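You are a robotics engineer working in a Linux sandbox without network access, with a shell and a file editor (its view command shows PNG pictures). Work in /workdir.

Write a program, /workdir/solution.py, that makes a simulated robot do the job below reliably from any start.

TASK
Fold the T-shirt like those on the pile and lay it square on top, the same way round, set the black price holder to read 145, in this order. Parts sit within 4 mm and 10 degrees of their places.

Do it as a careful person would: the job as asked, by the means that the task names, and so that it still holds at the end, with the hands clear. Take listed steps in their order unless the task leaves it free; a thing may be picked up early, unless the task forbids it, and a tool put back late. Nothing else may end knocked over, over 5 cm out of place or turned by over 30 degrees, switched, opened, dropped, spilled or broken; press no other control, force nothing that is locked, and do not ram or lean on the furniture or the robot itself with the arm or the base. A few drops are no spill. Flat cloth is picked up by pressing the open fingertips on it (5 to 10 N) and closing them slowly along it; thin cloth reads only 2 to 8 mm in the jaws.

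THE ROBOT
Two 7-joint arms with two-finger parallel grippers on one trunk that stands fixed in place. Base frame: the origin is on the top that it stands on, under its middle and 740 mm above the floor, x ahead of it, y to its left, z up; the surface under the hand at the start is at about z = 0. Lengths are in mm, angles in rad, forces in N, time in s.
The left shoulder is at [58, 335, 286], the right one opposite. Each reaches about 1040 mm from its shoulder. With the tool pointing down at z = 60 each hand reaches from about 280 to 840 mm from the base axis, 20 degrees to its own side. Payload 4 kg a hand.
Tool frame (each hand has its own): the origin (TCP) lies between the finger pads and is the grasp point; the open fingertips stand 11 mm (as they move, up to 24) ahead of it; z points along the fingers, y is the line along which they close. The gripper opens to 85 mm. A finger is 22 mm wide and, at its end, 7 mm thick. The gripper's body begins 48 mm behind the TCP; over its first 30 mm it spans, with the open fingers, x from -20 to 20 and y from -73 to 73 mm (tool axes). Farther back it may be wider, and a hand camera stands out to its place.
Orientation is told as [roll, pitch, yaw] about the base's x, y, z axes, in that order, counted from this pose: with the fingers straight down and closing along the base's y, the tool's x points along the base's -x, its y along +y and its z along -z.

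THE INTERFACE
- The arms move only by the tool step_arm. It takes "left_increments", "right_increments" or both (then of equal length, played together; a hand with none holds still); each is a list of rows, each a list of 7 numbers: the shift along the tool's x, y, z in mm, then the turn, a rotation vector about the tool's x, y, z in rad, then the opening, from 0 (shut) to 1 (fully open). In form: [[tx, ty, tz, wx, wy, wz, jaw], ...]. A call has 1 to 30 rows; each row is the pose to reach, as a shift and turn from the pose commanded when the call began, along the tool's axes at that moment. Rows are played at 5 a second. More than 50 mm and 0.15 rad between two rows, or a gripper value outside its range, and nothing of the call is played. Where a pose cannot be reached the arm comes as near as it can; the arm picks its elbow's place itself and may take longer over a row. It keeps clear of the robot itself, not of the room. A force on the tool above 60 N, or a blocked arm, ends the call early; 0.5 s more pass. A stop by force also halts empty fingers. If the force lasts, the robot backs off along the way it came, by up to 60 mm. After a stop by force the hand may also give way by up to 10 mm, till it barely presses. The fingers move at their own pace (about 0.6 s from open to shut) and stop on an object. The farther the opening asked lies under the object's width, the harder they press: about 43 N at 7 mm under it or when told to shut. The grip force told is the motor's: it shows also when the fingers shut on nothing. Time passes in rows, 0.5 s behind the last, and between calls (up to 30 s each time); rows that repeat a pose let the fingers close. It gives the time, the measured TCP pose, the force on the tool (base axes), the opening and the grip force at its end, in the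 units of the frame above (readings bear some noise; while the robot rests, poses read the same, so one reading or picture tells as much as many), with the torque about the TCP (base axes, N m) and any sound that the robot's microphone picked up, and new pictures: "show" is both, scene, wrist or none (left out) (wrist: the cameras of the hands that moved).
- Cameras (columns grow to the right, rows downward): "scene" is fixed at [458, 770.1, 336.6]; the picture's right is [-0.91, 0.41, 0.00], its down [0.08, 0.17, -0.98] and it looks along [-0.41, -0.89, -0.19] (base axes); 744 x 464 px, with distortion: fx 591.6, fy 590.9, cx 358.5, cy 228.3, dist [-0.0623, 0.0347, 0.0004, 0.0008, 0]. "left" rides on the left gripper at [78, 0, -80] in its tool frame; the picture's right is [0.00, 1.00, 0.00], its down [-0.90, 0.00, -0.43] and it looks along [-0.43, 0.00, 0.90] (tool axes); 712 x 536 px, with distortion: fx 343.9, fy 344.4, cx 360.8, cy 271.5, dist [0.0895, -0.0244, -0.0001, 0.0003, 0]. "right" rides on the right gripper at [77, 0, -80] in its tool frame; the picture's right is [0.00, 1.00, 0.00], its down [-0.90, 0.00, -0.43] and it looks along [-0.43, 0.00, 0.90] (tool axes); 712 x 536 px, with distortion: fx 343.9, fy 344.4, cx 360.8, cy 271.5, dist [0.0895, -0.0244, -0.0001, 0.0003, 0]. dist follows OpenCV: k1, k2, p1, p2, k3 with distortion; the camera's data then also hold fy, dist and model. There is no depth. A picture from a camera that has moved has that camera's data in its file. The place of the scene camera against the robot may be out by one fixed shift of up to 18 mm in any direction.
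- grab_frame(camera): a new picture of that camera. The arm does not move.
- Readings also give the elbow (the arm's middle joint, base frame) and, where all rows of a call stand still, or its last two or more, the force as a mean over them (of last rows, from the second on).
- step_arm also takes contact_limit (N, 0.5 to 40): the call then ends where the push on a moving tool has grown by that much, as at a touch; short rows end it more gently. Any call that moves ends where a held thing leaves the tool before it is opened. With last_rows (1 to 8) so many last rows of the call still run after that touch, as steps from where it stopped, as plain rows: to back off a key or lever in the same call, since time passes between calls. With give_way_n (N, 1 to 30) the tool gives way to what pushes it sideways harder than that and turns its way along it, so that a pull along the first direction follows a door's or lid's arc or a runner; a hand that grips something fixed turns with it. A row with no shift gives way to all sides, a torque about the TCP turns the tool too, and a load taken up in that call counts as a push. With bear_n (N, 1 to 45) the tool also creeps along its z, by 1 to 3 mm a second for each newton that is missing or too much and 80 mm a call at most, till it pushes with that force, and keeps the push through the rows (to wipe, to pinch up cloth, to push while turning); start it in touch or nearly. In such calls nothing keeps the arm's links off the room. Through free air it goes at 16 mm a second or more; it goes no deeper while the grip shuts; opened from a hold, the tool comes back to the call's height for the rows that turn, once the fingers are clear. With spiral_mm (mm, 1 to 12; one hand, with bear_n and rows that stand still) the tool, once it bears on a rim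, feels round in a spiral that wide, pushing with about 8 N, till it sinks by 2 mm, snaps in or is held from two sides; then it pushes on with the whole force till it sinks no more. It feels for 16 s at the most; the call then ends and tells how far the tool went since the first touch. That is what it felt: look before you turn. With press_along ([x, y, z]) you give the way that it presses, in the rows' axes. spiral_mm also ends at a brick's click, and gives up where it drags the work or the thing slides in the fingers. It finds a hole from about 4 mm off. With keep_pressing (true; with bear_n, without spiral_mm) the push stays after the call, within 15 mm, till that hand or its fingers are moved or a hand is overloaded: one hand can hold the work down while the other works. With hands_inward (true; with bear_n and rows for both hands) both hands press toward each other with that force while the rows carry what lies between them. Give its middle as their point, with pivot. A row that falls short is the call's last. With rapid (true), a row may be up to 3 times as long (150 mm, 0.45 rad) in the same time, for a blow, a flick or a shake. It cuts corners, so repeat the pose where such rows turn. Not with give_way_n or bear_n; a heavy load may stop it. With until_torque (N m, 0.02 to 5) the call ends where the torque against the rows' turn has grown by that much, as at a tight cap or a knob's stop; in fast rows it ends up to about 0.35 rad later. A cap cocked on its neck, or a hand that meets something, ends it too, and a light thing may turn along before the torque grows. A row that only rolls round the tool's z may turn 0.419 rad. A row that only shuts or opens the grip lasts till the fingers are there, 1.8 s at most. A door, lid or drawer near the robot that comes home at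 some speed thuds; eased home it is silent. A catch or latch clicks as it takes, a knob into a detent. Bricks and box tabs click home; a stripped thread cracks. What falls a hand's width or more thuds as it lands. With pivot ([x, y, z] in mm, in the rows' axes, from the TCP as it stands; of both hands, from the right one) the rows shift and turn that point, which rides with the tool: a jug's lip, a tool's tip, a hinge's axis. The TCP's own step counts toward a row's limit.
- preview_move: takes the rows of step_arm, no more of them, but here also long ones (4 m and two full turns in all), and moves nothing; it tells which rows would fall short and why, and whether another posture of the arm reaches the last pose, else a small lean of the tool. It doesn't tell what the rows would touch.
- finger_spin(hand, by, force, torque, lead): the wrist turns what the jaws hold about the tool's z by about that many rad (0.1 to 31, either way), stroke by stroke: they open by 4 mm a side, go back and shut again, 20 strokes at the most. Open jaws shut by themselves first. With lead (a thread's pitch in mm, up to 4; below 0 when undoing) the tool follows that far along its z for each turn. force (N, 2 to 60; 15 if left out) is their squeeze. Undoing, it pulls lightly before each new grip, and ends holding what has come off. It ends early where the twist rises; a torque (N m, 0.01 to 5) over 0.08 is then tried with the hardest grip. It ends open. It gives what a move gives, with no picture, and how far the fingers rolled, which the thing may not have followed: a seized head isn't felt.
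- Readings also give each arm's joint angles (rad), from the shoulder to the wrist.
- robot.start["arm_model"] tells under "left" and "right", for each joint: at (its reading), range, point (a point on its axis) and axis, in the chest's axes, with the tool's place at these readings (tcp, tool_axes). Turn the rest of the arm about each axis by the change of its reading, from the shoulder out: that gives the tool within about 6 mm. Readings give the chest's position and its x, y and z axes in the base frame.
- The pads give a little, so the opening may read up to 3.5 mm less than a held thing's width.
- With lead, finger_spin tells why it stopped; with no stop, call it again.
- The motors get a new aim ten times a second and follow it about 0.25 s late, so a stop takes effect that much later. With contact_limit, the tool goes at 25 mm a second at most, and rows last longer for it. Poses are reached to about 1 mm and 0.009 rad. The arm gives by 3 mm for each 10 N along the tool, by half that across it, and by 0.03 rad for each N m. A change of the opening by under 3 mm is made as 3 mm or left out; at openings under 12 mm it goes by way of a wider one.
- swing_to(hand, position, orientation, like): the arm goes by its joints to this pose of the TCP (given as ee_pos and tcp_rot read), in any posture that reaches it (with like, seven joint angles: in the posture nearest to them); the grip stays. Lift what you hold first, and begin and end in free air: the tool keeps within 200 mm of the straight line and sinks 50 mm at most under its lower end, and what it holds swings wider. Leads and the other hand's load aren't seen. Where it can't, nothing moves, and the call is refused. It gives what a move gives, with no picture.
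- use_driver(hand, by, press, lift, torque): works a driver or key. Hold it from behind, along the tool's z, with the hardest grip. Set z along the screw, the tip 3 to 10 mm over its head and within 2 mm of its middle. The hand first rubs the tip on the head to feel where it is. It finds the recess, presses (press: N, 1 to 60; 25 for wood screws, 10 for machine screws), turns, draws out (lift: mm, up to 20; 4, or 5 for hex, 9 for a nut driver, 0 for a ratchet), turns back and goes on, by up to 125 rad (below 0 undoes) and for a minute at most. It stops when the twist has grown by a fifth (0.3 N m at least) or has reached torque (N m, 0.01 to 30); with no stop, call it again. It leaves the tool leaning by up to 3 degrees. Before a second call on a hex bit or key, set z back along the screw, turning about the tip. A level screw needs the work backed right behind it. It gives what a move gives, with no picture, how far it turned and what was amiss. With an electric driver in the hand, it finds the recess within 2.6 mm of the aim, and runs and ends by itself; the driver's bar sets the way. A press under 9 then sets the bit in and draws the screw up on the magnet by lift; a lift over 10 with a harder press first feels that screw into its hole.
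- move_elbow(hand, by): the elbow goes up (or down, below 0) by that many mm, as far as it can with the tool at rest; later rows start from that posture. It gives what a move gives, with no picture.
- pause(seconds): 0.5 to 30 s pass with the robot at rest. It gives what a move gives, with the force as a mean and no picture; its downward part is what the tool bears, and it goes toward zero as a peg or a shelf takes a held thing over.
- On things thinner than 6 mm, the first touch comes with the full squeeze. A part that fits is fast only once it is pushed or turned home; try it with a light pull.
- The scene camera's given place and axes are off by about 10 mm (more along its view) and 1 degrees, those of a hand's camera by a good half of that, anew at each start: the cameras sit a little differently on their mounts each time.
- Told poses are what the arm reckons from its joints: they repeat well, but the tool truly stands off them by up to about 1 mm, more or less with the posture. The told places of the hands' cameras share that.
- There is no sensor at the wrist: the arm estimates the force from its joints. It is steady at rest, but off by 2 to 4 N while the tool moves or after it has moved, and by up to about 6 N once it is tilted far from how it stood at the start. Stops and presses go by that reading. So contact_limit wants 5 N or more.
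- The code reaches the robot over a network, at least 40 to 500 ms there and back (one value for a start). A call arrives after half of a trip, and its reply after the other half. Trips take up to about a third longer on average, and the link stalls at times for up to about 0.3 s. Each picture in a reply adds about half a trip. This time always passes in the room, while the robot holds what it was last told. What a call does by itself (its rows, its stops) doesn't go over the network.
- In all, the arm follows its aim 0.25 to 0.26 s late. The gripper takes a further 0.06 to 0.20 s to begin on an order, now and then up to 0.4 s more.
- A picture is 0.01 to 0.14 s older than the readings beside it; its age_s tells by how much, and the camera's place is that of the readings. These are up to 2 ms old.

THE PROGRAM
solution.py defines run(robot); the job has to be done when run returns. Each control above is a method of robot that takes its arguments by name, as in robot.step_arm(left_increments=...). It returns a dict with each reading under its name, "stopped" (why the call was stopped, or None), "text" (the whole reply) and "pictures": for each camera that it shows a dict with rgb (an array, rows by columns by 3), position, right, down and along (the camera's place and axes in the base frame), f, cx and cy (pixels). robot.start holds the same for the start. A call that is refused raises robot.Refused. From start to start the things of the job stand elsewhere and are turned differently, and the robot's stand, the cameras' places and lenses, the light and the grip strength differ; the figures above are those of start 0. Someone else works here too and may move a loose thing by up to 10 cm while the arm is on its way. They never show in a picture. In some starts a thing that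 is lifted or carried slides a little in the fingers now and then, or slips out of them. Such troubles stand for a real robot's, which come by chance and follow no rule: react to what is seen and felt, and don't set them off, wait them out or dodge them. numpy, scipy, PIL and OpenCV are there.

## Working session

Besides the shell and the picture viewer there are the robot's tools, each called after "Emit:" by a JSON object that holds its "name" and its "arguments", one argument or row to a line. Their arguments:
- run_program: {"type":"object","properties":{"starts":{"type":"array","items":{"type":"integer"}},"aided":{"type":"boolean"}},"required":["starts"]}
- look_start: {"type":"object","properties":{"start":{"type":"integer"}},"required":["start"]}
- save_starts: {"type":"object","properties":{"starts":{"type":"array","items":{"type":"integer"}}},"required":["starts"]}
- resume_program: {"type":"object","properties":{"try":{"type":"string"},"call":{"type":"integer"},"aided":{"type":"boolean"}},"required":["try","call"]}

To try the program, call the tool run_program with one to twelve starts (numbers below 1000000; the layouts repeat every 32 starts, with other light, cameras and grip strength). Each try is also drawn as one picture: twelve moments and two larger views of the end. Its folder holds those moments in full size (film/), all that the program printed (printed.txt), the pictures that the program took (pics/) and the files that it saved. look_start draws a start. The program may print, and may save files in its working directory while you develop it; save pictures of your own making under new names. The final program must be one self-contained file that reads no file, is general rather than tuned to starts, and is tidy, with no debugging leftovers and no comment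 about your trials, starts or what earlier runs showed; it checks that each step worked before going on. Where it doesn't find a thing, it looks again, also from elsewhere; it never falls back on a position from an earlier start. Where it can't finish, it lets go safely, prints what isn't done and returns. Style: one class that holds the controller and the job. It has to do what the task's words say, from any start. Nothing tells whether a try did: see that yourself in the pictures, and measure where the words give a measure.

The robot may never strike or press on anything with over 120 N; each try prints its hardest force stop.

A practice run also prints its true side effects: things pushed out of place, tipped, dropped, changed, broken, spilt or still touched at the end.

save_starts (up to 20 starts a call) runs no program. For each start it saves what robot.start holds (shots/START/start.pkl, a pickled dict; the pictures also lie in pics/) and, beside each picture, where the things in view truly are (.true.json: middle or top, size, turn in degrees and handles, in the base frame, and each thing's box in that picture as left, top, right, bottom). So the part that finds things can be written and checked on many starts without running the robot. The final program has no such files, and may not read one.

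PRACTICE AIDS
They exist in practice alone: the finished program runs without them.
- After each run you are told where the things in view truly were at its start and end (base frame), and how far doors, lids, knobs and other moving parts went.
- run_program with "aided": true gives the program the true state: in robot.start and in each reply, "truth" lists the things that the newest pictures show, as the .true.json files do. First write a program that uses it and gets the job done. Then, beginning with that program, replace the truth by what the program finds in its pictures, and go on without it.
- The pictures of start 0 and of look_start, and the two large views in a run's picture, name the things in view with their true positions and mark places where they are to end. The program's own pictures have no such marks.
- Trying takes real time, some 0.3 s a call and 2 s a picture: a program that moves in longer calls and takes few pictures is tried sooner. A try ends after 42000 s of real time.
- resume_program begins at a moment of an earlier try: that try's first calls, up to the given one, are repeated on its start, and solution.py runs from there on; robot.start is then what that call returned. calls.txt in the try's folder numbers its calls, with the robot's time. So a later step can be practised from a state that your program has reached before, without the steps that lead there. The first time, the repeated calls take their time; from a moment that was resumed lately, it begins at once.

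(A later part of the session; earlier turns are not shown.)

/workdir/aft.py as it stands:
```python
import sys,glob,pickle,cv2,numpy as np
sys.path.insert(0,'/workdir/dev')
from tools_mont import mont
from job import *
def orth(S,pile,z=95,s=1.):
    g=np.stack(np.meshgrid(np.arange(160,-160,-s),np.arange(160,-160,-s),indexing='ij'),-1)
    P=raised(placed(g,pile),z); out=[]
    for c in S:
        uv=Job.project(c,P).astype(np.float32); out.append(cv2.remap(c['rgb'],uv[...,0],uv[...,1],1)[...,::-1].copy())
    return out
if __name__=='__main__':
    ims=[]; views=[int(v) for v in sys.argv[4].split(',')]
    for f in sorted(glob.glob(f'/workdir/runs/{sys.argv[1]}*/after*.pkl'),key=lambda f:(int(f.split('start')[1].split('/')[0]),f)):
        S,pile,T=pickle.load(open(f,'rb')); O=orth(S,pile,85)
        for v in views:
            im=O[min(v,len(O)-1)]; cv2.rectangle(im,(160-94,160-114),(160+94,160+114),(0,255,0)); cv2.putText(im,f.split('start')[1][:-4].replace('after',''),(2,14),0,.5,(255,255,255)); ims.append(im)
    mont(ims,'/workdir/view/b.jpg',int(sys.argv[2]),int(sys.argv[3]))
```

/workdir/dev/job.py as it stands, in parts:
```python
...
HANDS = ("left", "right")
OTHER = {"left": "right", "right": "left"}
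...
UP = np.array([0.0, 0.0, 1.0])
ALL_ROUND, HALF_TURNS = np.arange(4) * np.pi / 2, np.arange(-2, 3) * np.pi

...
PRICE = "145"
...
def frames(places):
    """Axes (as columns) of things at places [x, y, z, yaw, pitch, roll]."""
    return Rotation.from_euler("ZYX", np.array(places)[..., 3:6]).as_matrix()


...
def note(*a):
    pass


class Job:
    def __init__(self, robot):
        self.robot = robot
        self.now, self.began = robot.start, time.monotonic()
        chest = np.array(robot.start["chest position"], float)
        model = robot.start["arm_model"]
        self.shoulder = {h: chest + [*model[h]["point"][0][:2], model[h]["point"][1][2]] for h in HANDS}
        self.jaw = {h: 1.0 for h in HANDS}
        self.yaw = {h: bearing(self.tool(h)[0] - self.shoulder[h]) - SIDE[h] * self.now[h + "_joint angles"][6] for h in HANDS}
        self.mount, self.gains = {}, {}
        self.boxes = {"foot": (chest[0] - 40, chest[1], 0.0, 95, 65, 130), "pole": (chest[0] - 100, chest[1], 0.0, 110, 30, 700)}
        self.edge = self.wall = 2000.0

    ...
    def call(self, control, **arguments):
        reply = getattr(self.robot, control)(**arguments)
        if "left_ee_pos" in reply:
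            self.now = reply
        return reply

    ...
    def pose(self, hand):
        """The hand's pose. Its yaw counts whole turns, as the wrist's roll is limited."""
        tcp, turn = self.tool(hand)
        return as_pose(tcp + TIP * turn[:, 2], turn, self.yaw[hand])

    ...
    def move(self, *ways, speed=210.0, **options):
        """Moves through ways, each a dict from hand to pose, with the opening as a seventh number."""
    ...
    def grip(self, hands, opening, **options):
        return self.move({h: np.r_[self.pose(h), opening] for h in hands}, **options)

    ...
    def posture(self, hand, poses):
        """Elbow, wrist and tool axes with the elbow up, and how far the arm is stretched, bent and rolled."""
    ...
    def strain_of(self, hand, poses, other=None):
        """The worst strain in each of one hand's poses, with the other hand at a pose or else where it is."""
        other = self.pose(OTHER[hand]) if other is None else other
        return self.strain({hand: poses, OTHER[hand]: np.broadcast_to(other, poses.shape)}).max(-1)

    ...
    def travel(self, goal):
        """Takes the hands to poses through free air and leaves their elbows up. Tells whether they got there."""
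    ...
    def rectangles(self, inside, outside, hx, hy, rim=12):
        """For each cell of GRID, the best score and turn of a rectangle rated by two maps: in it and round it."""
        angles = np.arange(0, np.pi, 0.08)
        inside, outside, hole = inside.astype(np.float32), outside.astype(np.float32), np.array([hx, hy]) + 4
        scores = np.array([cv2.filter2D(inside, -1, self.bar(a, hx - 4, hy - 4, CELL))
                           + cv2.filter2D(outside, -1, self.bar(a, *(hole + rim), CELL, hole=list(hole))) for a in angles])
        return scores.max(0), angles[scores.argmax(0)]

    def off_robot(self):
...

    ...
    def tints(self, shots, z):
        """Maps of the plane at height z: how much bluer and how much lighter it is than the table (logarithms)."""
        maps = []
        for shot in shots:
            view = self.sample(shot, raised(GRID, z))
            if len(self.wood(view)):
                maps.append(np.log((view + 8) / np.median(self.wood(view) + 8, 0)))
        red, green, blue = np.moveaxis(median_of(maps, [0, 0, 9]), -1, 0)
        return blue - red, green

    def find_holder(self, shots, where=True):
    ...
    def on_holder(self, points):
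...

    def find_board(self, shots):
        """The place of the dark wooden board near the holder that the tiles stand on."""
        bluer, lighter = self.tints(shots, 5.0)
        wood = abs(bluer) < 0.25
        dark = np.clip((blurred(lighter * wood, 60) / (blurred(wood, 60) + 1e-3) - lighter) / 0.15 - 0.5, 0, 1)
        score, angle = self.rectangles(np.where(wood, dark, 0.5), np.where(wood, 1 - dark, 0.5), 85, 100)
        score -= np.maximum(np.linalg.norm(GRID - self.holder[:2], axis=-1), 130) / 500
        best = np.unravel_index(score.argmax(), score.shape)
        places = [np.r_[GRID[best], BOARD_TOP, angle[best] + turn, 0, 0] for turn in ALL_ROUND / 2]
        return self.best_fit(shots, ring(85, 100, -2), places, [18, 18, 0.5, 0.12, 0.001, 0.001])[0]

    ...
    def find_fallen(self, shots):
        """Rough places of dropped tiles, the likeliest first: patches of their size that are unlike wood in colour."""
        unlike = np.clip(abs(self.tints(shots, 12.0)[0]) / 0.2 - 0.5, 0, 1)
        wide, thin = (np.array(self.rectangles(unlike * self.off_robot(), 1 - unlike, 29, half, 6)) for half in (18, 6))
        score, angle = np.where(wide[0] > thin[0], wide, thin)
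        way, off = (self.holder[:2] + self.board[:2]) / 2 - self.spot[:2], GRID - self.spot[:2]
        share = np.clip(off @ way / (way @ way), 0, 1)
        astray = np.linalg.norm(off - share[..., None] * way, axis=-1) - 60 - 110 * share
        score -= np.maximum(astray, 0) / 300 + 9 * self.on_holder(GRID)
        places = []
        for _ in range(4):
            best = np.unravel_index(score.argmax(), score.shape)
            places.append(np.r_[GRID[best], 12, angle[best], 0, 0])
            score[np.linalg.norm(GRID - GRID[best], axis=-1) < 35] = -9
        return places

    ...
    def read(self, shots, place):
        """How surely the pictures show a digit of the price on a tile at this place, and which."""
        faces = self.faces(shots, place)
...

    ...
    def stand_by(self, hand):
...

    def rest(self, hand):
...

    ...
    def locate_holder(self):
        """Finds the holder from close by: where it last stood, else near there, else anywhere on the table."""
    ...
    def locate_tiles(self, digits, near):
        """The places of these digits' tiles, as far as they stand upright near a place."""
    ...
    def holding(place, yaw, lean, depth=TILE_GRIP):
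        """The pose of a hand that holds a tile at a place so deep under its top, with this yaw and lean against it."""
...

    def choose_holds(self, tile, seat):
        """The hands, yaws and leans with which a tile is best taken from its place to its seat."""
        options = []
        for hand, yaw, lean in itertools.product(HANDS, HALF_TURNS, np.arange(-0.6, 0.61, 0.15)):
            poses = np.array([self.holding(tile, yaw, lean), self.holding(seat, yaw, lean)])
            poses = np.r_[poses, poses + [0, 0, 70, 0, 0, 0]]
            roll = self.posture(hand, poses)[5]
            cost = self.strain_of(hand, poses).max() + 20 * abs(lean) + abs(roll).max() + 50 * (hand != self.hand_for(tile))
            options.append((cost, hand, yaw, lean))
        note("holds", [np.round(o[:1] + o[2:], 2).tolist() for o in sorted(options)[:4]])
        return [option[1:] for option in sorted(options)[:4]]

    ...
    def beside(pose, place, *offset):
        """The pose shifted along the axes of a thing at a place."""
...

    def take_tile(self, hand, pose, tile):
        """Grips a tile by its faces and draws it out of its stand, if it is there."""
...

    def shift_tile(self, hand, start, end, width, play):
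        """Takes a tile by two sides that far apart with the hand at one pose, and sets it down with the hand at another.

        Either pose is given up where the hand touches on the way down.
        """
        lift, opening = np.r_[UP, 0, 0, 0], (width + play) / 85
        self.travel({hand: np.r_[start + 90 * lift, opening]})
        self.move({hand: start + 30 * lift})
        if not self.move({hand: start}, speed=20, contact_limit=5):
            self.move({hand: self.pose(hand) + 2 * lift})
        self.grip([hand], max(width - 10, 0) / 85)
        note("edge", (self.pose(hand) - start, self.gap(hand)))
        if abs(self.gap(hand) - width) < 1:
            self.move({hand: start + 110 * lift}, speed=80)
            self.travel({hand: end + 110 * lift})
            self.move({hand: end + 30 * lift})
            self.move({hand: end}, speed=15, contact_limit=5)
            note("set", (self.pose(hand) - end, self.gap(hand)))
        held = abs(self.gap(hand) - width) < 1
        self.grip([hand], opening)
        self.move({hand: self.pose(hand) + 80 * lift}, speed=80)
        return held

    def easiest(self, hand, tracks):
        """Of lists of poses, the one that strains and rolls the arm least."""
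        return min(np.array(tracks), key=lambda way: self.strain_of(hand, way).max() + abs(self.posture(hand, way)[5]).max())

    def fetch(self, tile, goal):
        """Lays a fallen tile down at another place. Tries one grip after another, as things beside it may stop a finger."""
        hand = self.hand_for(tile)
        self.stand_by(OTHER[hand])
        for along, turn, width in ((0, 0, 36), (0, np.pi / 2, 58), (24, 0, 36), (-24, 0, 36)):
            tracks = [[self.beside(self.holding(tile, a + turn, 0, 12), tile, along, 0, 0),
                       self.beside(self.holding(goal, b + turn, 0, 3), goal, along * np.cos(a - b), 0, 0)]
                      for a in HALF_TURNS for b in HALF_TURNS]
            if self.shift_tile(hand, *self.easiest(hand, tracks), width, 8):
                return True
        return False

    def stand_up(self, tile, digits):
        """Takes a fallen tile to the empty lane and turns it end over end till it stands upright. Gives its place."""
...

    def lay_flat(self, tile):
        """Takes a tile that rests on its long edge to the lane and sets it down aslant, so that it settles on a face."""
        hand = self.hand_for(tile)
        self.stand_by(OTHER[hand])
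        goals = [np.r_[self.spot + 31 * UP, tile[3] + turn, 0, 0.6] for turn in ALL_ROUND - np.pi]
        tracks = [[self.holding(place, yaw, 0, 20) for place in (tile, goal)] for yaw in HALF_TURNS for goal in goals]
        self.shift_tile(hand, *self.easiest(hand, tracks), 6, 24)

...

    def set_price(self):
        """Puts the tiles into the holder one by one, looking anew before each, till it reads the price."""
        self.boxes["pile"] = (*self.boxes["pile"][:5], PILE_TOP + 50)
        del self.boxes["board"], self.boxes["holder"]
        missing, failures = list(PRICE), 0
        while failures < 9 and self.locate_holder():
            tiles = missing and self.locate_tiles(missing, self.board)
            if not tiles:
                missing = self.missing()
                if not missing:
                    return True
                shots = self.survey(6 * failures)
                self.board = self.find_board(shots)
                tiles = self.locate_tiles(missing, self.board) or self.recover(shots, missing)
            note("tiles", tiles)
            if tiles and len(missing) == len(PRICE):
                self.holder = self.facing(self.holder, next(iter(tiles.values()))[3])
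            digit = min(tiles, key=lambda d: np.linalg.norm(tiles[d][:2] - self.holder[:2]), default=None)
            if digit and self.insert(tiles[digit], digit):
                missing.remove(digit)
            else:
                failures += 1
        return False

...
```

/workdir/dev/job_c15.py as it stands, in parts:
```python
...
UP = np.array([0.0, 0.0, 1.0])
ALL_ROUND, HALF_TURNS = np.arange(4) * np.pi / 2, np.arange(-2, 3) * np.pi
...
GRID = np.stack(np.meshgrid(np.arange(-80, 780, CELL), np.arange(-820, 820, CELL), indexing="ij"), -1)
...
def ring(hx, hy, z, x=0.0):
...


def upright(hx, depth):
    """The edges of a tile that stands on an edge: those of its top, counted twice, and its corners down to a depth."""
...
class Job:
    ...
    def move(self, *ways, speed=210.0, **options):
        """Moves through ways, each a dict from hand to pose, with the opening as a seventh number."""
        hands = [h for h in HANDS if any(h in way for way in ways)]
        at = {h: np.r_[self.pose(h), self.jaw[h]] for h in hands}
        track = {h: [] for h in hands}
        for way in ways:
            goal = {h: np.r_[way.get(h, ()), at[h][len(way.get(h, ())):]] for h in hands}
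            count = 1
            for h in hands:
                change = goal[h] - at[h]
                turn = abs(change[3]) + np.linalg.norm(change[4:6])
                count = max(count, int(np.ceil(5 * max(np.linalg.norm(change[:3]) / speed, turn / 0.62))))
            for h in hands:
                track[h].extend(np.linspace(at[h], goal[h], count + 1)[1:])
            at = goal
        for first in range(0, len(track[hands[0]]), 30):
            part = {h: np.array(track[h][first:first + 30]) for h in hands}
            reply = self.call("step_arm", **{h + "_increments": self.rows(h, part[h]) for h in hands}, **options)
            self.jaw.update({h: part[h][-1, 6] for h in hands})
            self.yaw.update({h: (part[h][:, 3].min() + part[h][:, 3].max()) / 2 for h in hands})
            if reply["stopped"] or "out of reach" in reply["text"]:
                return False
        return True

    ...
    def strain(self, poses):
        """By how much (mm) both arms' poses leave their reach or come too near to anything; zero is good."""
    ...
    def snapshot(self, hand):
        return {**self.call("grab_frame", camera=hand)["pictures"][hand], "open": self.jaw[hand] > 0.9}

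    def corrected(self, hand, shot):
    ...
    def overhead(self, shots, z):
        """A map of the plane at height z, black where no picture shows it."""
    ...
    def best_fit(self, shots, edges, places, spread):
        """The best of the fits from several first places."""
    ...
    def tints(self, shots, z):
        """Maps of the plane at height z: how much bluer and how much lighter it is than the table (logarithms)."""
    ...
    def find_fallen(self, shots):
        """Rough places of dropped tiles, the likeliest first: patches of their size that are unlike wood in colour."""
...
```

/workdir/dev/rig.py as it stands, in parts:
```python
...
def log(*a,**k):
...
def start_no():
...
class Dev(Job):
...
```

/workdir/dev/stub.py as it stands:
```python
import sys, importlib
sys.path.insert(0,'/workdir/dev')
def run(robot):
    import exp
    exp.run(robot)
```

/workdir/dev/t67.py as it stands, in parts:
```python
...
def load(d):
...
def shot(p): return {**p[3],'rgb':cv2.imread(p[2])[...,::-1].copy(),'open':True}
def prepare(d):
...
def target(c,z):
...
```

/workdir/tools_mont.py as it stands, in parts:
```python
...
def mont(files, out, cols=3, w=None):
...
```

View /workdir/view/c.jpg

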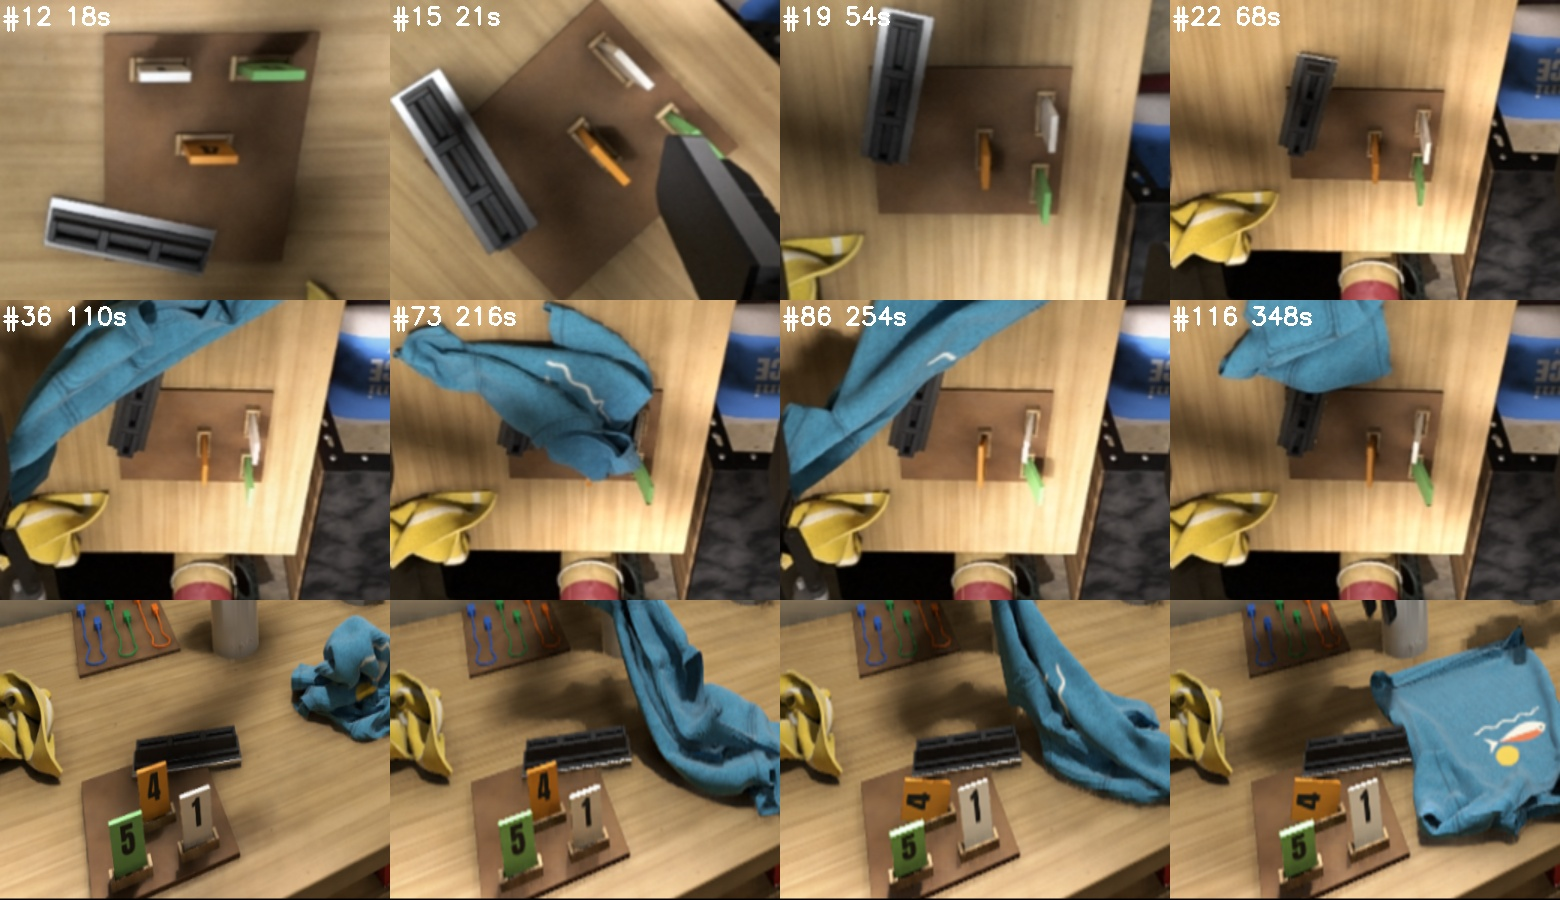

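```bash
cd /workdir/dev && sed -n 36,74p ../runs/057_start462/calls.txt | sed 's/ s / /; s/step_arm/st/; s/grab_frame/G/' | tr '\n' ';'; echo; cat > t77.py <<'EOF'
from t67 import *
job.note=lambda *a:None
def get(s):
    d=f'/workdir/runs/057_start{s}'; b,P=prepare(d); return b,lambda a,n:[b.corrected(p[1],shot(p)) for p in [p for p in P if p[0]>=a][:n]]
if __name__=='__main__':
  ims=[]
  for s,sets in((448,((464,10),(439,4),(481,4))),(462,((417,10),(434,4),(764,4)))):
    b,G=get(s)
    for a,n in sets:
        S=G(a,n); t=time.time(); R=b.find_fallen(S); print(s,a,[r[[0,1]].astype(int).tolist() for r in R],round(time.time()-t,1))
        u=np.clip(abs(b.tints(S,12.)[0])/.2-.5,0,1); c=((b.board[:2]-GRID[0,0])/2).astype(int); sl=np.s_[max(c[0]-100,0):max(c[0]-100,0)+200,c[1]-100:c[1]+100]
        ims+=[cv2.resize(b.overhead(S,12.)[sl][...,::-1].astype(np.uint8),(300,300)),cv2.resize(np.dstack([u[sl]*255]*3).astype(np.uint8),(300,300))]
  mont(ims,'/workdir/view/c.jpg',6,300)
EOF
python3 t77.py
```

```text
36 110.5 st;37 111.7 st;38 115.1 st;39 122.0 st;40 125.3 st;41 125.4 G;42 126.9 st;43 127.0 G;44 131.7 st;45 133.8 swing_to;46 135.0 st;47 137.2 st;48 140.1 st;49 143.3 st;50 148.8 st;51 153.7 st;52 154.9 st;53 156.2 st;54 157.4 st;55 158.6 st;56 165.2 st;57 165.3 G;58 165.4 G;59 170.2 st;60 171.6 st;61 173.8 st;62 181.0 st;63 184.8 st;64 191.8 st;65 192.9 st;66 197.4 st;67 197.5 G;68 199.7 st;69 199.8 G;70 204.9 st;71 206.7 st;72 208.8 st;73 216.3 st;74 217.5 st;
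448 464 [[242, 282], [308, 276], [204, 136], [516, 54]] 4.2
448 439 [[6, 118], [246, 284], [458, 66], [4, 210]] 2.8
448 481 [[458, 64], [210, 16], [250, 284], [458, 100]] 3.8
462 417 [[410, -570], [472, -606], [410, -642], [408, -606]] 4.0
462 434 [[416, -568], [470, -594], [350, -454], [220, -396]] 3.8
462 764 [[410, -570], [350, -454], [242, -376], [242, -674]] 4.1
```

View /workdir/view/c.jpg

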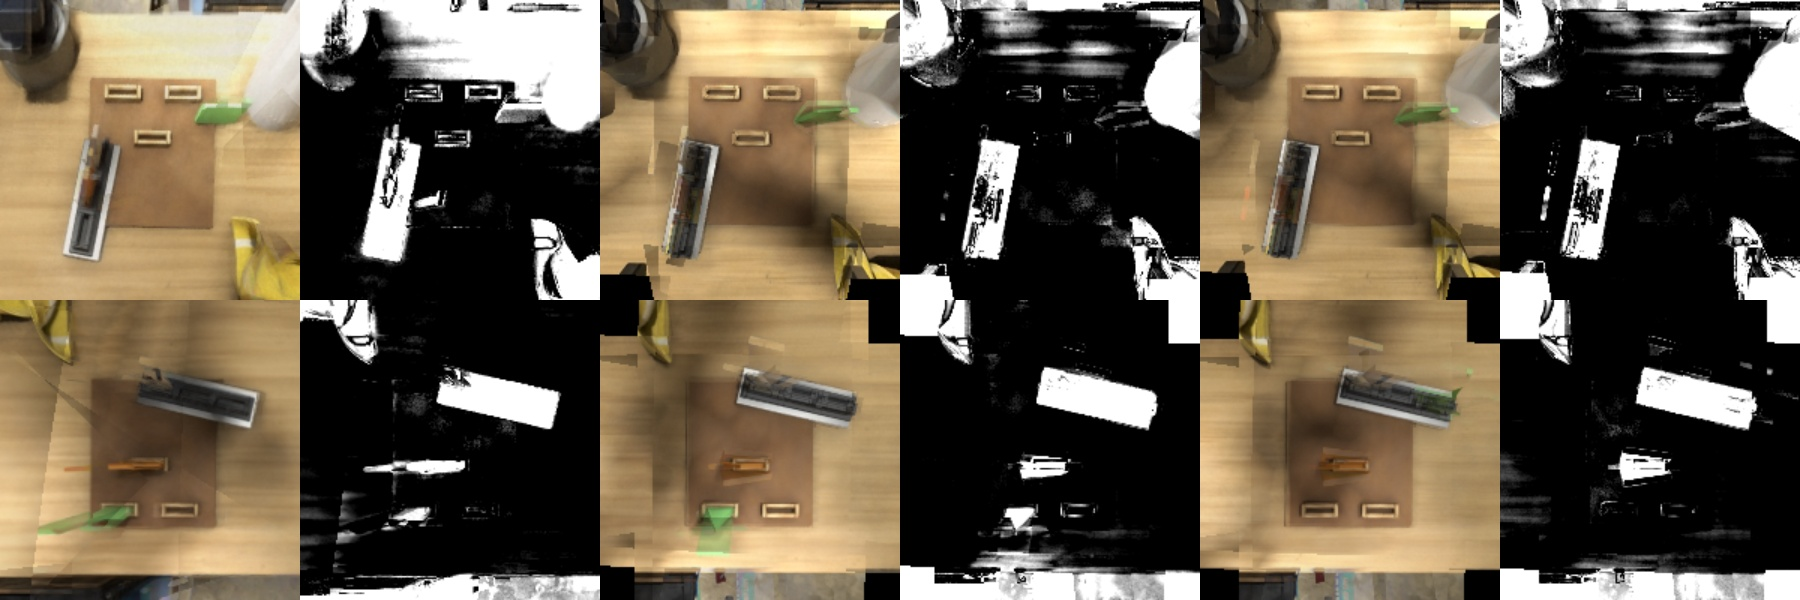

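```bash
cd /workdir/dev && cat /tmp/t67_057.txt; cat > t78.py <<'EOF'
from t77 import *
b,G=get(462)
P=load('/workdir/runs/057_start462'); sets=[]; last=None
for p in P:
    if p[0]>440 and p[3]['position'][2]<200:
        t=target(p[3],12)
        if (last is None or p[0]-last>12) and np.linalg.norm(t-[410,-562])<22: sets.append(p[0]); last=p[0]
print(sets)
for a in sets[:5]:
    S=G(a,4); rough=np.r_[np.mean([target(c,12) for c in S],0),12,np.pi/2,0,0]; t=time.time()
    places=[rough+[0,0,20*abs(p),0,p,0] for p in(0,-.3,.3,-.7,.7)]
    f=b.best_fit(S,ring(29,18,0),places,[4,4,4,.1,.15,.15])
    e=b.best_fit(S,upright(29,26),[rough+[0,0,27,t,0,0] for t in ALL_ROUND/2],[7,7,3,.3,.01,.01])
    g=b.best_fit(S,upright(29,26),[rough+[0,0,z,0,p,0] for z,p in((27,0),(37,-.25),(37,.25))],[6,6,4,.15,.1,.08])
    print(a,'flat',f[0],round(f[1],2),'edge',e[0],round(e[1],2),'tilt',g[0],round(g[1],2),round(time.time()-t))
EOF
python3 t78.py; ls ../runs/05[012]*/fallen*.pkl | wc -l; python3 -c "
import pickle
x=pickle.load(open('fallen_surveys.pkl','rb')); print(type(x),len(x)); e=x[0] if isinstance(x,list) else list(x.items())[0]; print([type(i) if not isinstance(i,(str,int,float)) else i for i in e])"; grep -ln "fallen_surveys" *.py
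```

```text
448 views 8 5 size [222. 182.] mid [ 0. -5.] turn -3 fill 0.97 ex 8 beyond [ 4. -4.] [-0. 10.] high 48.0 collar [112. -20.] true [106. -25.] M 0.0
451 views 8 5 size [220. 177.] mid [-6.  0.] turn 3 fill 0.97 ex 11 beyond [4. 6.] [ 6. -4.] high 50.0 collar [107.   2.] true [100.   1.] M -1.0
453 views 8 5 size [219. 185.] mid [-3.  1.] turn 0 fill 0.97 ex 9 beyond [2. 8.] [2. 2.] high 46.0 collar [115.  -1.] true [102.   2.] M -1.0
462 views 8 5 size [229. 198.] mid [ 2. -0.] turn 1 fill 0.97 ex 10 beyond [12. 16.] [ 2. 12.] high 40.0 collar [118.  -8.] true [113. -20.] M -1.0
466 views 8 5 size [232. 177.] mid [2. 2.] turn -1 fill 0.97 ex 14 beyond [12. -0.] [2. 6.] high 46.0 collar [121.   4.] true [113.   1.] M -0.0
468 views 24 5 size [222. 197.] mid [0. 1.] turn -1 fill 0.95 ex 11 beyond [ 8. 16.] [ 0. 14.] high 36.0 collar [117.  -9.] true [108. -11.] M 3.0
[455, 624, 773, 925, 1035, 1142, 1290, 1453, 1615, 1751]
455 flat [ 408.61 -564.38    9.01    1.44   -0.2    -1.27] 0.48 edge [ 407.32 -561.19   44.79    4.72   -0.03   -0.02] 0.51 tilt [ 407.03 -558.02   47.23    1.57    0.31   -0.01] 0.66 7
624 flat [ 413.19 -560.76   32.59    1.57    0.27    1.04] 0.5 edge [ 407.52 -560.58   45.65    4.72   -0.05   -0.01] 0.51 tilt [ 407.21 -557.74   47.56    1.57    0.3    -0.01] 0.67 7
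773 flat [ 410.33 -564.75   20.6     1.55   -0.81   -1.56] 0.61 edge [ 407.14 -560.86   45.5     1.56    0.03    0.01] 0.5 tilt [ 407.2  -558.     47.42    1.56    0.3     0.01] 0.67 5
925 flat [ 412.59 -559.26   21.39    1.73   -0.22    1.25] 0.43 edge [ 407.38 -560.57   45.37    4.72   -0.04   -0.01] 0.52 tilt [ 407.16 -557.84   47.33    1.57    0.3     0.01] 0.67 6
1035 flat [ 410.23 -565.23   10.75    1.56    0.72   -1.57] 0.64 edge [ 407.02 -560.75   45.73    1.56    0.03    0.01] 0.5 tilt [ 407.14 -557.75   47.6     1.56    0.3     0.02] 0.67 6
135
<class 'list'> 37
['../runs/050_start256', <class 'list'>, <class 'numpy.ndarray'>, -138.18121014154613, <class 'dict'>, <class 'dict'>]
t40.py
t41.py
```

```bash
cd /workdir/dev && grep -n "note(" job.py | sed -n '20,60p' | cut -c1-140; cat t41.py | head -30; python3 - <<'EOF'
import re
s=open('job.py').read()
print(s[s.index('    def shift_tile'):s.index('    def easiest')])
print(s[s.index('    def lay_flat'):s.index('    def set_price')])
EOF
```

```text
1029:        note("pile", (self.pile, pile, fit, len(shots)))
1070:        note("after", shots)
1084:        note("misfit", np.array(misses))
1123:        note("look", found)
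1155:        note("hemfit", (round(body, 2), round(off), mask.sum() * 4 / 125000), place)
1195:        note("strip", (place, half, excess), place)
1360:            note("holder", (place, fit))
1383:                note("read", [(round(r[0], 2), r[1], r[2][:2].round().tolist()) for r in readings[::-1][:5]])
1407:        note("holds", [np.round(o[:1] + o[2:], 2).tolist() for o in sorted(options)[:4]])
1415:        note("seated", readings)
1442:        note("sound", (along, aside, (self.pose(hand) - pose)[:3] @ frames(seat)))
1451:        note("tile", hand)
1493:        note("edge", (self.pose(hand) - start, self.gap(hand)))
1499:            note("set", (self.pose(hand) - end, self.gap(hand)))
1555:            note("fallen", (rough, tile, fit), close)
1560:            note("onedge", (tile, fit))
1580:            note("tiles", tiles)
1611:        note("map", (self.pile, fit, self.edge, self.lane))
# cache the colour maps of those surveys
from rig import *
b=offline(1); out=[]; mounts={}
for d,last,holder,lane,t,B in pickle.load(open('fallen_surveys.pkl','rb')):
    sh={h:[{**pickle.load(open(f'{d}/m{n:03d}_{c}.pkl','rb'))[0],'open':True} for n,c in last if c==h] for h in HANDS}
    if d not in mounts: mounts[d]={h:b.calibrate(sh[h]) for h in HANDS}
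    S=[b.mounted(s,mounts[d][h]) for h in HANDS for s in sh[h]]
    b.holder=holder; board=np.r_[B['centre'],0,0,0] if B else b.find_board(S)
    out.append((d[8:],{z:b.tints(S,float(z))[0].astype(np.float32) for z in(12,20)},holder,board,lane,t))
pickle.dump(out,open('fallen_maps.pkl','wb'))
ims=[]
for d,m,holder,board,lane,t in out:
    if t['centre'][2]>17.5:
        i,j=((np.array(t['centre'][:2])-GRID[0,0])/2).astype(int)
        ims.append(np.vstack([cv2.resize((255*np.clip(abs(m[z][i-40:i+40,j-40:j+40])/.2-.5,0,1)).astype(np.uint8),(160,160),interpolation=0) for z in(12,20)]))
cv2.imwrite('../view/a.jpg',np.hstack(ims))
    def shift_tile(self, hand, start, end, width, play):
        """Takes a tile by two sides that far apart with the hand at one pose, and sets it down with the hand at another.

        Either pose is given up where the hand touches on the way down.
        """
        lift, opening = np.r_[UP, 0, 0, 0], (width + play) / 85
        self.travel({hand: np.r_[start + 90 * lift, opening]})
        self.move({hand: start + 30 * lift})
        if not self.move({hand: start}, speed=20, contact_limit=5):
            self.move({hand: self.pose(hand) + 2 * lift})
        self.grip([hand], max(width - 10, 0) / 85)
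        note("edge", (self.pose(hand) - start, self.gap(hand)))
        if abs(self.gap(hand) - width) < 1:
            self.move({hand: start + 110 * lift}, speed=80)
            self.travel({hand: end + 110 * lift})
            self.move({hand: end + 30 * lift})
            self.move({hand: end}, speed=15, contact_limit=5)
            note("set", (self.pose(hand) - end, self.gap(hand)))
        held = abs(self.gap(hand) - width) < 1
        self.grip([hand], opening)
        self.move({hand: self.pose(hand) + 80 * lift}, speed=80)
        return held


    def lay_flat(self, tile):
        """Takes a tile that rests on its long edge to the lane and sets it down aslant, so that it settles on a face."""
        hand = self.hand_for(tile)
        self.stand_by(OTHER[hand])
        goals = [np.r_[self.spot + 31 * UP, tile[3] + turn, 0, 0.6] for turn in ALL_ROUND - np.pi]
        tracks = [[self.holding(place, yaw, 0, 20) for place in (tile, goal)] for yaw in HALF_TURNS for goal in goals]
        self.shift_tile(hand, *self.easiest(hand, tracks), 6, 24)

    def recover(self, shots, digits):
        """Looks for a dropped tile and brings it a step nearer to standing upright. Gives its place once it stands."""
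        roughs = self.find_fallen(shots)
        for rough in roughs:
            close = self.views(rough[:3], rough[3] + ALL_ROUND, 190)
            places = [rough + [0, 0, 20 * abs(pitch), 0, pitch, 0] for pitch in (0, -0.3, 0.3, -0.7, 0.7)]
            tile, fit = self.best_fit(close, ring(29, 18, 0), places, [4, 4, 4, 0.1, 0.15, 0.15])
            note("fallen", (rough, tile, fit), close)
            if fit > 0.57 and not self.on_holder(tile):
                return self.stand_up(tile, digits)
            places = [rough + [0, 0, 27, turn, 0, 0] for turn in ALL_ROUND / 2]
            tile, fit = self.best_fit(close, upright(29, 26), places, [7, 7, 3, 0.3, 0.01, 0.01])
            note("onedge", (tile, fit))
            if fit > 0.57 and not self.on_holder(tile):
                self.lay_flat(tile)
                return {}
        return next(filter(None, (self.locate_tiles(digits, rough * [1, 1, 0, 1, 0, 0]) for rough in roughs[:2])), {})
```

```bash
cd /workdir/dev && python3 - <<'EOF'
s=open('job.py').read()
def rep(a,b):
    global s
    assert s.count(a)==1,(s.count(a),a)
    s=s.replace(a,b)
rep('''how much bluer and how much lighter it is than the table (logarithms)."""''','''how much bluer, lighter and greener it is than the table (logarithms)."""''')
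rep("        return blue - red, green\n","        return blue - red, green, green - np.maximum(red, blue)\n")
rep("bluer, lighter = self.tints(shots, 5.0)","bluer, lighter, _ = self.tints(shots, 5.0)")
rep('''        unlike = np.clip(abs(self.tints(shots, 12.0)[0]) / 0.2 - 0.5, 0, 1)
        wide, thin = (np.array(self.rectangles(unlike * self.off_robot(), 1 - unlike, 29, half, 6)) for half in (18, 6))
        score, angle = np.where(wide[0] > thin[0], wide, thin)
''','''        bluer, _, greener = self.tints(shots, 12.0)
        unlike, green = (np.clip(tint / 0.2 - 0.5, 0, 1) for tint in (abs(bluer), greener))
        fits = np.array([self.rectangles(colour * where, 1 - colour, 29, half, 6)
                         for colour, where in ((unlike, self.off_robot()), (green, True)) for half in (18, 6)])
        score, angle = np.take_along_axis(fits, fits[:, :1].argmax(0)[None], 0)[0]
''')
rep('''        score -= np.maximum(astray, 0) / 300 + 9 * self.on_holder(GRID)
''','''        score -= np.maximum(astray, 0) / 300 + 9 * self.on_holder(GRID)
        score -= 0.2 * sum(np.linalg.norm(GRID - place[:2], axis=-1) < 25 for place in self.searched)
''')
rep("        self.mount, self.gains = {}, {}\n","        self.mount, self.gains, self.searched = {}, {}, []\n")
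rep('''        self.travel({hand: np.r_[start + 90 * lift, opening]})
        self.move({hand: start + 30 * lift})
''','''        if self.strain_of(hand, start) > 30 or not self.travel({hand: np.r_[start + 90 * lift, opening]}):
            return False
        self.move({hand: start + 30 * lift})
''')
rep('''        """Of lists of poses, the one that strains and rolls the arm least."""
        return min(np.array(tracks), key=lambda way: self.strain_of(hand, way).max() + abs(self.posture(hand, way)[5]).max())
''','''        """Of lists of poses, the one that strains and rolls the arm and leans the hand least."""
        ways = np.array(tracks)
        cost = self.strain_of(hand, ways).max(1) + abs(self.posture(hand, ways)[5]).max(1) + 20 * abs(ways[:, 0, 4])
        return ways[cost.argmin()]
''')
rep('''        tracks = [[self.holding(place, yaw, 0, 20) for place in (tile, goal)] for yaw in HALF_TURNS for goal in goals]
''','''        tracks = [[self.holding(place, yaw, lean, 20) for place in (tile, goal)]
                  for yaw in HALF_TURNS for lean in (0, -0.3, 0.3) for goal in goals]
''')
rep('''            if fit > 0.57 and not self.on_holder(tile):
                return self.stand_up(tile, digits)
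            places = [rough + [0, 0, 27, turn, 0, 0] for turn in ALL_ROUND / 2]
            tile, fit = self.best_fit(close, upright(29, 26), places, [7, 7, 3, 0.3, 0.01, 0.01])
            note("onedge", (tile, fit))
            if fit > 0.57 and not self.on_holder(tile):
                self.lay_flat(tile)
                return {}
''','''            if fit > 0.57 and frames(tile)[2, 2] > 0.6 and not self.on_holder(tile):
                return self.stand_up(tile, digits)
            places = [self.beside(rough, rough, 0, aside, 27 + 40 * abs(pitch)) + [0, 0, 0, turn, pitch, 0]
                      for aside, turn in ((0, 0), (-10, 0), (10, 0), (0, -1), (0, 1)) for pitch in (0, -0.25, 0.25)]
            tile, fit = self.best_fit(close, upright(29, 26), places, [6, 6, 4, 0.2, 0.1, 0.08])
            note("onedge", (tile, fit))
            if fit > 0.57 and frames(tile)[2, 2] > 0.85 and tile[2] > 30 and not self.on_holder(tile):
                self.lay_flat(tile)
                return {}
            self.searched.append(rough)
''')
open('job.py','w').write(s)
EOF
cat > t79.py <<'EOF'
from t77 import *
b,G=get(448); P=load('/workdir/runs/057_start448')
surv=[p[0] for p,q in zip(P,P[1:]) if p[0]>450 and p[1]=='left' and q[1]=='right' and p[3]['position'][1]>250 and p[3]['position'][2]>470][:4]
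for a in surv: print(a,[r[[0,1,3]].round(1).tolist() for r in b.find_fallen(G(a,10))])
rough=b.find_fallen(G(surv[0],10))[0]; close=G(439,4); t=time.time()
places=[b.beside(rough,rough,0,aside,27+40*abs(p))+[0,0,0,turn,p,0] for aside,turn in((0,0),(-10,0),(10,0),(0,-1),(0,1)) for p in(0,-.25,.25)]
tile,fit=b.best_fit(close,upright(29,26),places,[6,6,4,.2,.1,.08]); print(tile,fit,time.time()-t)
b.stand_by=lambda h:0; b.pose=lambda h:b.rest(h)
def st(hand,a,e,w,p): print(hand,a,e,w,'strain',b.strain_of(hand,a).round(),b.strain_of(hand,e).round()); return True
b.shift_tile=st; b.lay_flat(tile); b.locate_tiles=lambda *a:{}; b.stand_up(np.r_[470,-200,6,0,0,0.],'5')
b,G=get(462); b.stand_by=lambda h:0; b.pose=lambda h:b.rest(h); b.shift_tile=st; b.boxes.pop('board'); b.boxes.pop('holder'); b.lay_flat(np.r_[407.2,-558,47.4,1.56,.3,0]); b.locate_tiles=lambda *a:{}; b.stand_up(np.r_[470,-200,6,0,0,0.],'5')
EOF
sed -i "s/^b.stand_by=lambda h:0; b.pose/b.boxes.pop('board'); b.boxes.pop('holder'); b.stand_by=lambda h:0; b.pose/" t79.py; python3 t79.py; cat /tmp/t67_057.txt | tail -7
```

```text
453 views 8 5 size [219. 185.] mid [-3.  1.] turn 0 fill 0.97 ex 9 beyond [2. 8.] [2. 2.] high 46.0 collar [115.  -1.] true [102.   2.] M -1.0
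462 views 8 5 size [229. 198.] mid [ 2. -0.] turn 1 fill 0.97 ex 10 beyond [12. 16.] [ 2. 12.] high 40.0 collar [118.  -8.] true [113. -20.] M -1.0
466 views 8 5 size [232. 177.] mid [2. 2.] turn -1 fill 0.97 ex 14 beyond [12. -0.] [2. 6.] high 46.0 collar [121.   4.] true [113.   1.] M -0.0
468 views 24 5 size [222. 197.] mid [0. 1.] turn -1 fill 0.95 ex 11 beyond [ 8. 16.] [ 0. 14.] high 36.0 collar [117.  -9.] true [108. -11.] M 3.0
470 views 16 5 size [229. 194.] mid [-2. -0.] turn 5 fill 0.97 ex 12 beyond [14. 14.] [6. 6.] high 42.0 collar [110.  16.] true [110.  11.] M -4.0
471 views 16 5 size [223. 187.] mid [3. 8.] turn 0 fill 0.96 ex 15 beyond [16. 18.] [-2. -4.] high 42.0 collar [119.  21.] true [109.  23.] M 1.0
473 views 8 5 size [219. 179.] mid [1. 0.] turn 0 fill 0.97 ex 11 beyond [6. 6.] [-0. -0.] high 46.0 collar [119.   6.] true [101.   3.] M -4.0
Traceback (most recent call last):
  File "/workdir/dev/t79.py", line 5, in <module>
    rough=b.find_fallen(G(surv[0],10))[0]; close=G(439,4); t=time.time()
                          ~~~~^^^
IndexError: list index out of range
```

```bash
cd /workdir/dev && sed -i "s/p\[3\]\['position'\]\[1\]>250 and p\[3\]\['position'\]\[2\]>470/target(p[3],20)[1]>250 and p[3]['position'][2]>470/" t79.py && python3 t79.py
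```

```text
464 [[94.0, 246.0, 1.6], [242.0, 282.0, 1.1], [308.0, 276.0, 0.1], [204.0, 136.0, 2.0]]
623 [[94.0, 244.0, 1.7], [244.0, 284.0, 1.1], [306.0, 274.0, 0.1], [516.0, 54.0, 0.2]]
782 [[94.0, 246.0, 1.7], [242.0, 282.0, 1.1], [306.0, 276.0, 0.0], [516.0, 54.0, 0.2]]
944 [[94.0, 246.0, 1.7], [246.0, 286.0, 1.0], [306.0, 274.0, 0.0], [118.0, 82.0, 2.7]]
[ 97.74 247.99  43.06   1.69   0.19   0.01] 0.6025665184281308 7.367267608642578
right [ 98.1  244.15  23.43  -1.45  -0.11  -0.01] [ 468.61 -170.86   14.49   -3.11   -0.26   -0.61] 6 strain 42.0 0.0
right [ 470. -200.   -6.    0.    0.    0.] [ 470.   -182.07    3.     -0.9     0.      0.  ] 36 strain 0.0 0.0
right [ 464.73 -175.48    8.58    2.25    0.96    0.  ] [ 466.83 -178.1    10.56    2.25   -0.61    0.  ] 36 strain 0.0 0.0
right [ 470.82 -183.09   20.15    2.25    0.96    0.  ] [ 475.53 -188.98    1.31    2.25   -0.61    0.  ] 36 strain 0.0 0.0
right [ 464.73 -175.48    8.58    2.25    0.96    0.  ] [ 466.83 -178.1    10.56    2.25   -0.61    0.  ] 36 strain 0.0 0.0
right [ 470.82 -183.09   20.15    2.25    0.96    0.  ] [ 475.53 -188.98    1.31    2.25   -0.61    0.  ] 36 strain 0.0 0.0
right [ 407.14 -563.91   28.29   -1.58   -0.     -0.  ] [ 469.88 -256.41   14.49   -0.1    -0.26   -0.61] 6 strain 0.0 0.0
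right [ 470. -200.   -6.    0.    0.    0.] [ 470.   -245.12    3.     -1.04    0.      0.  ] 36 strain 0.0 0.0
right [ 465.71 -237.85    8.58    2.1     0.96    0.  ] [ 467.42 -240.75   10.56    2.1    -0.61    0.  ] 36 strain 5.0 0.0
right [ 470.67 -246.25   20.15    2.1     0.96    0.  ] [ 474.5  -252.74    1.31    2.1    -0.61    0.  ] 36 strain 2.0 0.0
right [ 465.71 -237.85    8.58    2.1     0.96    0.  ] [ 467.42 -240.75   10.56    2.1    -0.61    0.  ] 36 strain 5.0 0.0
right [ 470.67 -246.25   20.15    2.1     0.96    0.  ] [ 474.5  -252.74    1.31    2.1    -0.61    0.  ] 36 strain 2.0 0.0
```

```bash
cd /workdir/dev && cat > t80.py <<'EOF'
from t77 import *
b,G=get(448); b.boxes.pop('board'); b.boxes.pop('holder'); b.pose=lambda h:b.rest(h); print(b.boxes,b.wall)
tile=np.r_[97,245,42,1.55,0,0]
for yaw in HALF_TURNS[1:4]:
    for lean in(-.6,-.3,0,.3,.6):
        p=b.holding(tile,yaw,lean,20); s=b.strain({'right':p,'left':b.rest('left')}); print(p[3:],s.max().round(),s.argmax(),end=' | ')
    print()
for lean in(-.6,-.3,0,.3,.6):
    print(lean,sorted(int(b.strain_of('right',b.holding(np.r_[b.spot+31*UP,tile[3]+t,0,.6],0,lean,20))) for t in ALL_ROUND-np.pi))
EOF
python3 t80.py
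```

```text
{'foot': (np.float64(-40.2), np.float64(0.1), 0.0, 95, 65, 130), 'pole': (np.float64(-100.2), np.float64(0.1), 0.0, 110, 30, 700), 'pile': (np.float64(216.69628788432178), np.float64(-549.7616884213257), np.float64(-0.21002249301570508), np.float64(124.5), np.float64(104.5), 70.0)} 746.0
[-1.59 -0.6   0.  ] 0.0 0 | [-1.59 -0.3   0.  ] 70.0 68 | [-1.59  0.    0.  ] 80.0 68 | [-1.59  0.3  -0.  ] 82.0 132 | [-1.59  0.6  -0.  ] 81.0 132 | 
[ 1.55 -0.6  -0.  ] 81.0 132 | [ 1.55 -0.3  -0.  ] 82.0 132 | [1.55 0.   0.  ] 85.0 101 | [1.55 0.3  0.  ] 53.0 101 | [1.55 0.6  0.  ] 72.0 68 | 
[ 4.69 -0.6  -0.  ] 701.0 68 | [ 4.69 -0.3  -0.  ] 107.0 68 | [4.69 0.   0.  ] 97.0 68 | [4.69 0.3  0.  ] 95.0 68 | [4.69 0.6  0.  ] 96.0 68 | 
-0.6 [0, 0, 0, 0]
-0.3 [0, 0, 0, 16]
0 [0, 0, 0, 400]
0.3 [0, 0, 0, 262]
0.6 [0, 0, 38, 186]
```

```bash
cd /workdir/dev && python3 - <<'EOF'
s=open('job.py').read()
def rep(a,b):
    global s
    assert s.count(a)==1,(s.count(a),a)
    s=s.replace(a,b)
rep('''        tracks = [[self.holding(place, yaw, lean, 20) for place in (tile, goal)]
                  for yaw in HALF_TURNS for lean in (0, -0.3, 0.3) for goal in goals]
        self.shift_tile(hand, *self.easiest(hand, tracks), 6, 24)
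''','''        tracks = [[self.holding(place, yaw, lean, 16) for place in (tile, goal)]
                  for yaw, lean, goal in itertools.product(HALF_TURNS, LEANS, goals)]
        self.shift_tile(hand, *self.easiest(hand, tracks), 6, 20)
''')
rep('''            tracks = [[self.beside(self.holding(tile, a + turn, 0, 12), tile, along, 0, 0),
                       self.beside(self.holding(goal, b + turn, 0, 3), goal, along * np.cos(a - b), 0, 0)]
                      for a in HALF_TURNS for b in HALF_TURNS]
''','''            tracks = [[self.beside(self.holding(tile, a + turn, lean, 12), tile, along, 0, 0),
                       self.beside(self.holding(goal, b + turn, lean, 3), goal, along * np.cos(a - b), 0, 0)]
                      for a, b, lean in itertools.product(HALF_TURNS, HALF_TURNS, LEANS)]
''')
rep("itertools.product(HANDS, HALF_TURNS, np.arange(-0.6, 0.61, 0.15))","itertools.product(HANDS, HALF_TURNS, LEANS)")
rep("ALL_ROUND, HALF_TURNS = np.arange(4) * np.pi / 2, np.arange(-2, 3) * np.pi","ALL_ROUND, HALF_TURNS, LEANS = np.arange(4) * np.pi / 2, np.arange(-2, 3) * np.pi, np.linspace(-0.6, 0.6, 9)")
open('job.py','w').write(s)
EOF
cp exp.py exp_prev.py; cat > exp.py <<'EOF'
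from rig import *
class Run(Dev):
    def fold_shirt(s):
        keep=dict(s.boxes); del s.boxes['board'],s.boxes['holder']; n=start_no(); r=np.random.default_rng(n)
        s.locate_holder(); T=s.locate_tiles(PRICE,s.board); digit={448:'5',462:'4',451:'1',466:'1',470:'5',473:'4'}[n]; tile=T[digit]
        if n==448: edge=np.r_[97,243,42,1.55,0,0]
        elif n in(462,466,451): edge=s.beside(tile,tile,{462:-4,466:4,451:4}[n],0,0)*[1,1,0,1,0,0]+[0,0,49,0,{462:.3,466:-.3,451:-.3}[n],0]
        elif n==470: edge=np.r_[350,-415,36,.7,0,0]
        else: edge=np.r_[375,-612,42,.3,0,0]
        sign=np.sign(edge[4]) or 1; O=[]
        for hand in HANDS:
            for yaw in HALF_TURNS:
                for lean in(-.95,-.78,-.6,.6,.78,.95):
                    for k in((0,) if edge[4] else (-2,-1,0,1,2)):
                        if edge[4] and np.sign(lean*np.cos(yaw))==sign: continue
                        a=s.holding(tile,yaw,lean,27); e=s.holding(edge,yaw+k*np.pi,lean-np.sign(lean)*np.pi/2,18); w=np.array([a,e])
                        O.append((s.strain_of(hand,w).max()+abs(s.posture(hand,w)[5]).max()+abs(a[3]-e[3]),hand,a,e))
        c,hand,a,e=min(O,key=lambda o:o[0]); log('SETUP',c,hand,a,e,edge); up=np.r_[UP,0,0,0]
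        s.stand_by(OTHER[hand]); s.travel({hand:np.r_[a+70*up,.3]}); s.take_tile(hand,a,tile)
        s.travel({hand:e+90*up}); s.move({hand:e+20*up}); s.move({hand:e-4*up},speed=15,contact_limit=5); s.grip([hand],.17); s.grip([hand],.3); s.move({hand:s.pose(hand)+80*up},speed=60)
        s.call('grab_frame',camera='scene'); log('PLACED',s.n,[(t['centre'],t['yaw'],t['tilt']) for t in s.truth if t['name']=='number tile'])
        s.boxes=keep; return True
    def recover(s,*a):
        s.rec=getattr(s,'rec',0)+1
        if s.rec>4: raise LookupError('enough')
        return Dev.recover(s,*a)
    def set_price(s):
        r=Dev.set_price(s); log('PRICE',r,s.n,int(time.time()-s.t0)); return r
def run(robot):
    Run(robot).run()
EOF
sed -i "s/^for a in surv: print.*//" t79.py; python3 t79.py | sed -n '1,3p;8,9p'; python3 -c "import exp"; cp stub.py ../solution.py; tail -3 /tmp/t67_057.txt
```

```text
[ 97.74 247.99  43.06   1.69   0.19   0.01] 0.6025665184281308 5.6751484870910645
right [ 98.03 244.91  27.36  -1.45  -0.41  -0.01] [ 461.03 -183.18   17.79   -1.64   -0.52   -0.63] 6 strain 11.0 0.0
right [ 470. -200.   -6.    0.    0.    0.] [ 470.   -182.07    3.     -0.9     0.      0.  ] 36 strain 0.0 0.0
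right [ 407.15 -562.73   32.11   -1.58   -0.     -0.  ] [ 469.9  -254.15   17.79   -0.1    -0.26   -0.61] 6 strain 0.0 0.0
right [ 470. -200.   -6.    0.    0.    0.] [ 470.   -245.12    3.     -1.04    0.      0.  ] 36 strain 0.0 0.0
474 views 8 5 size [223. 189.] mid [-1.  1.] turn 0 fill 0.96 ex 13 beyond [10. 10.] [ 2. 12.] high 42.0 collar [111.   3.] true [105.   2.] M -2.0
475 views 8 5 size [225. 182.] mid [0. 6.] turn 5 fill 0.96 ex 12 beyond [14. 18.] [ 2. -4.] high 40.0 collar [113.  23.] true [107.  20.] M 3.0
477 views 16 5 size [219. 185.] mid [-5.  1.] turn 1 fill 0.98 ex 12 beyond [2. 8.] [ 2. -0.] high 50.0 collar [109.  14.] true [97. 18.] M -1.0
```

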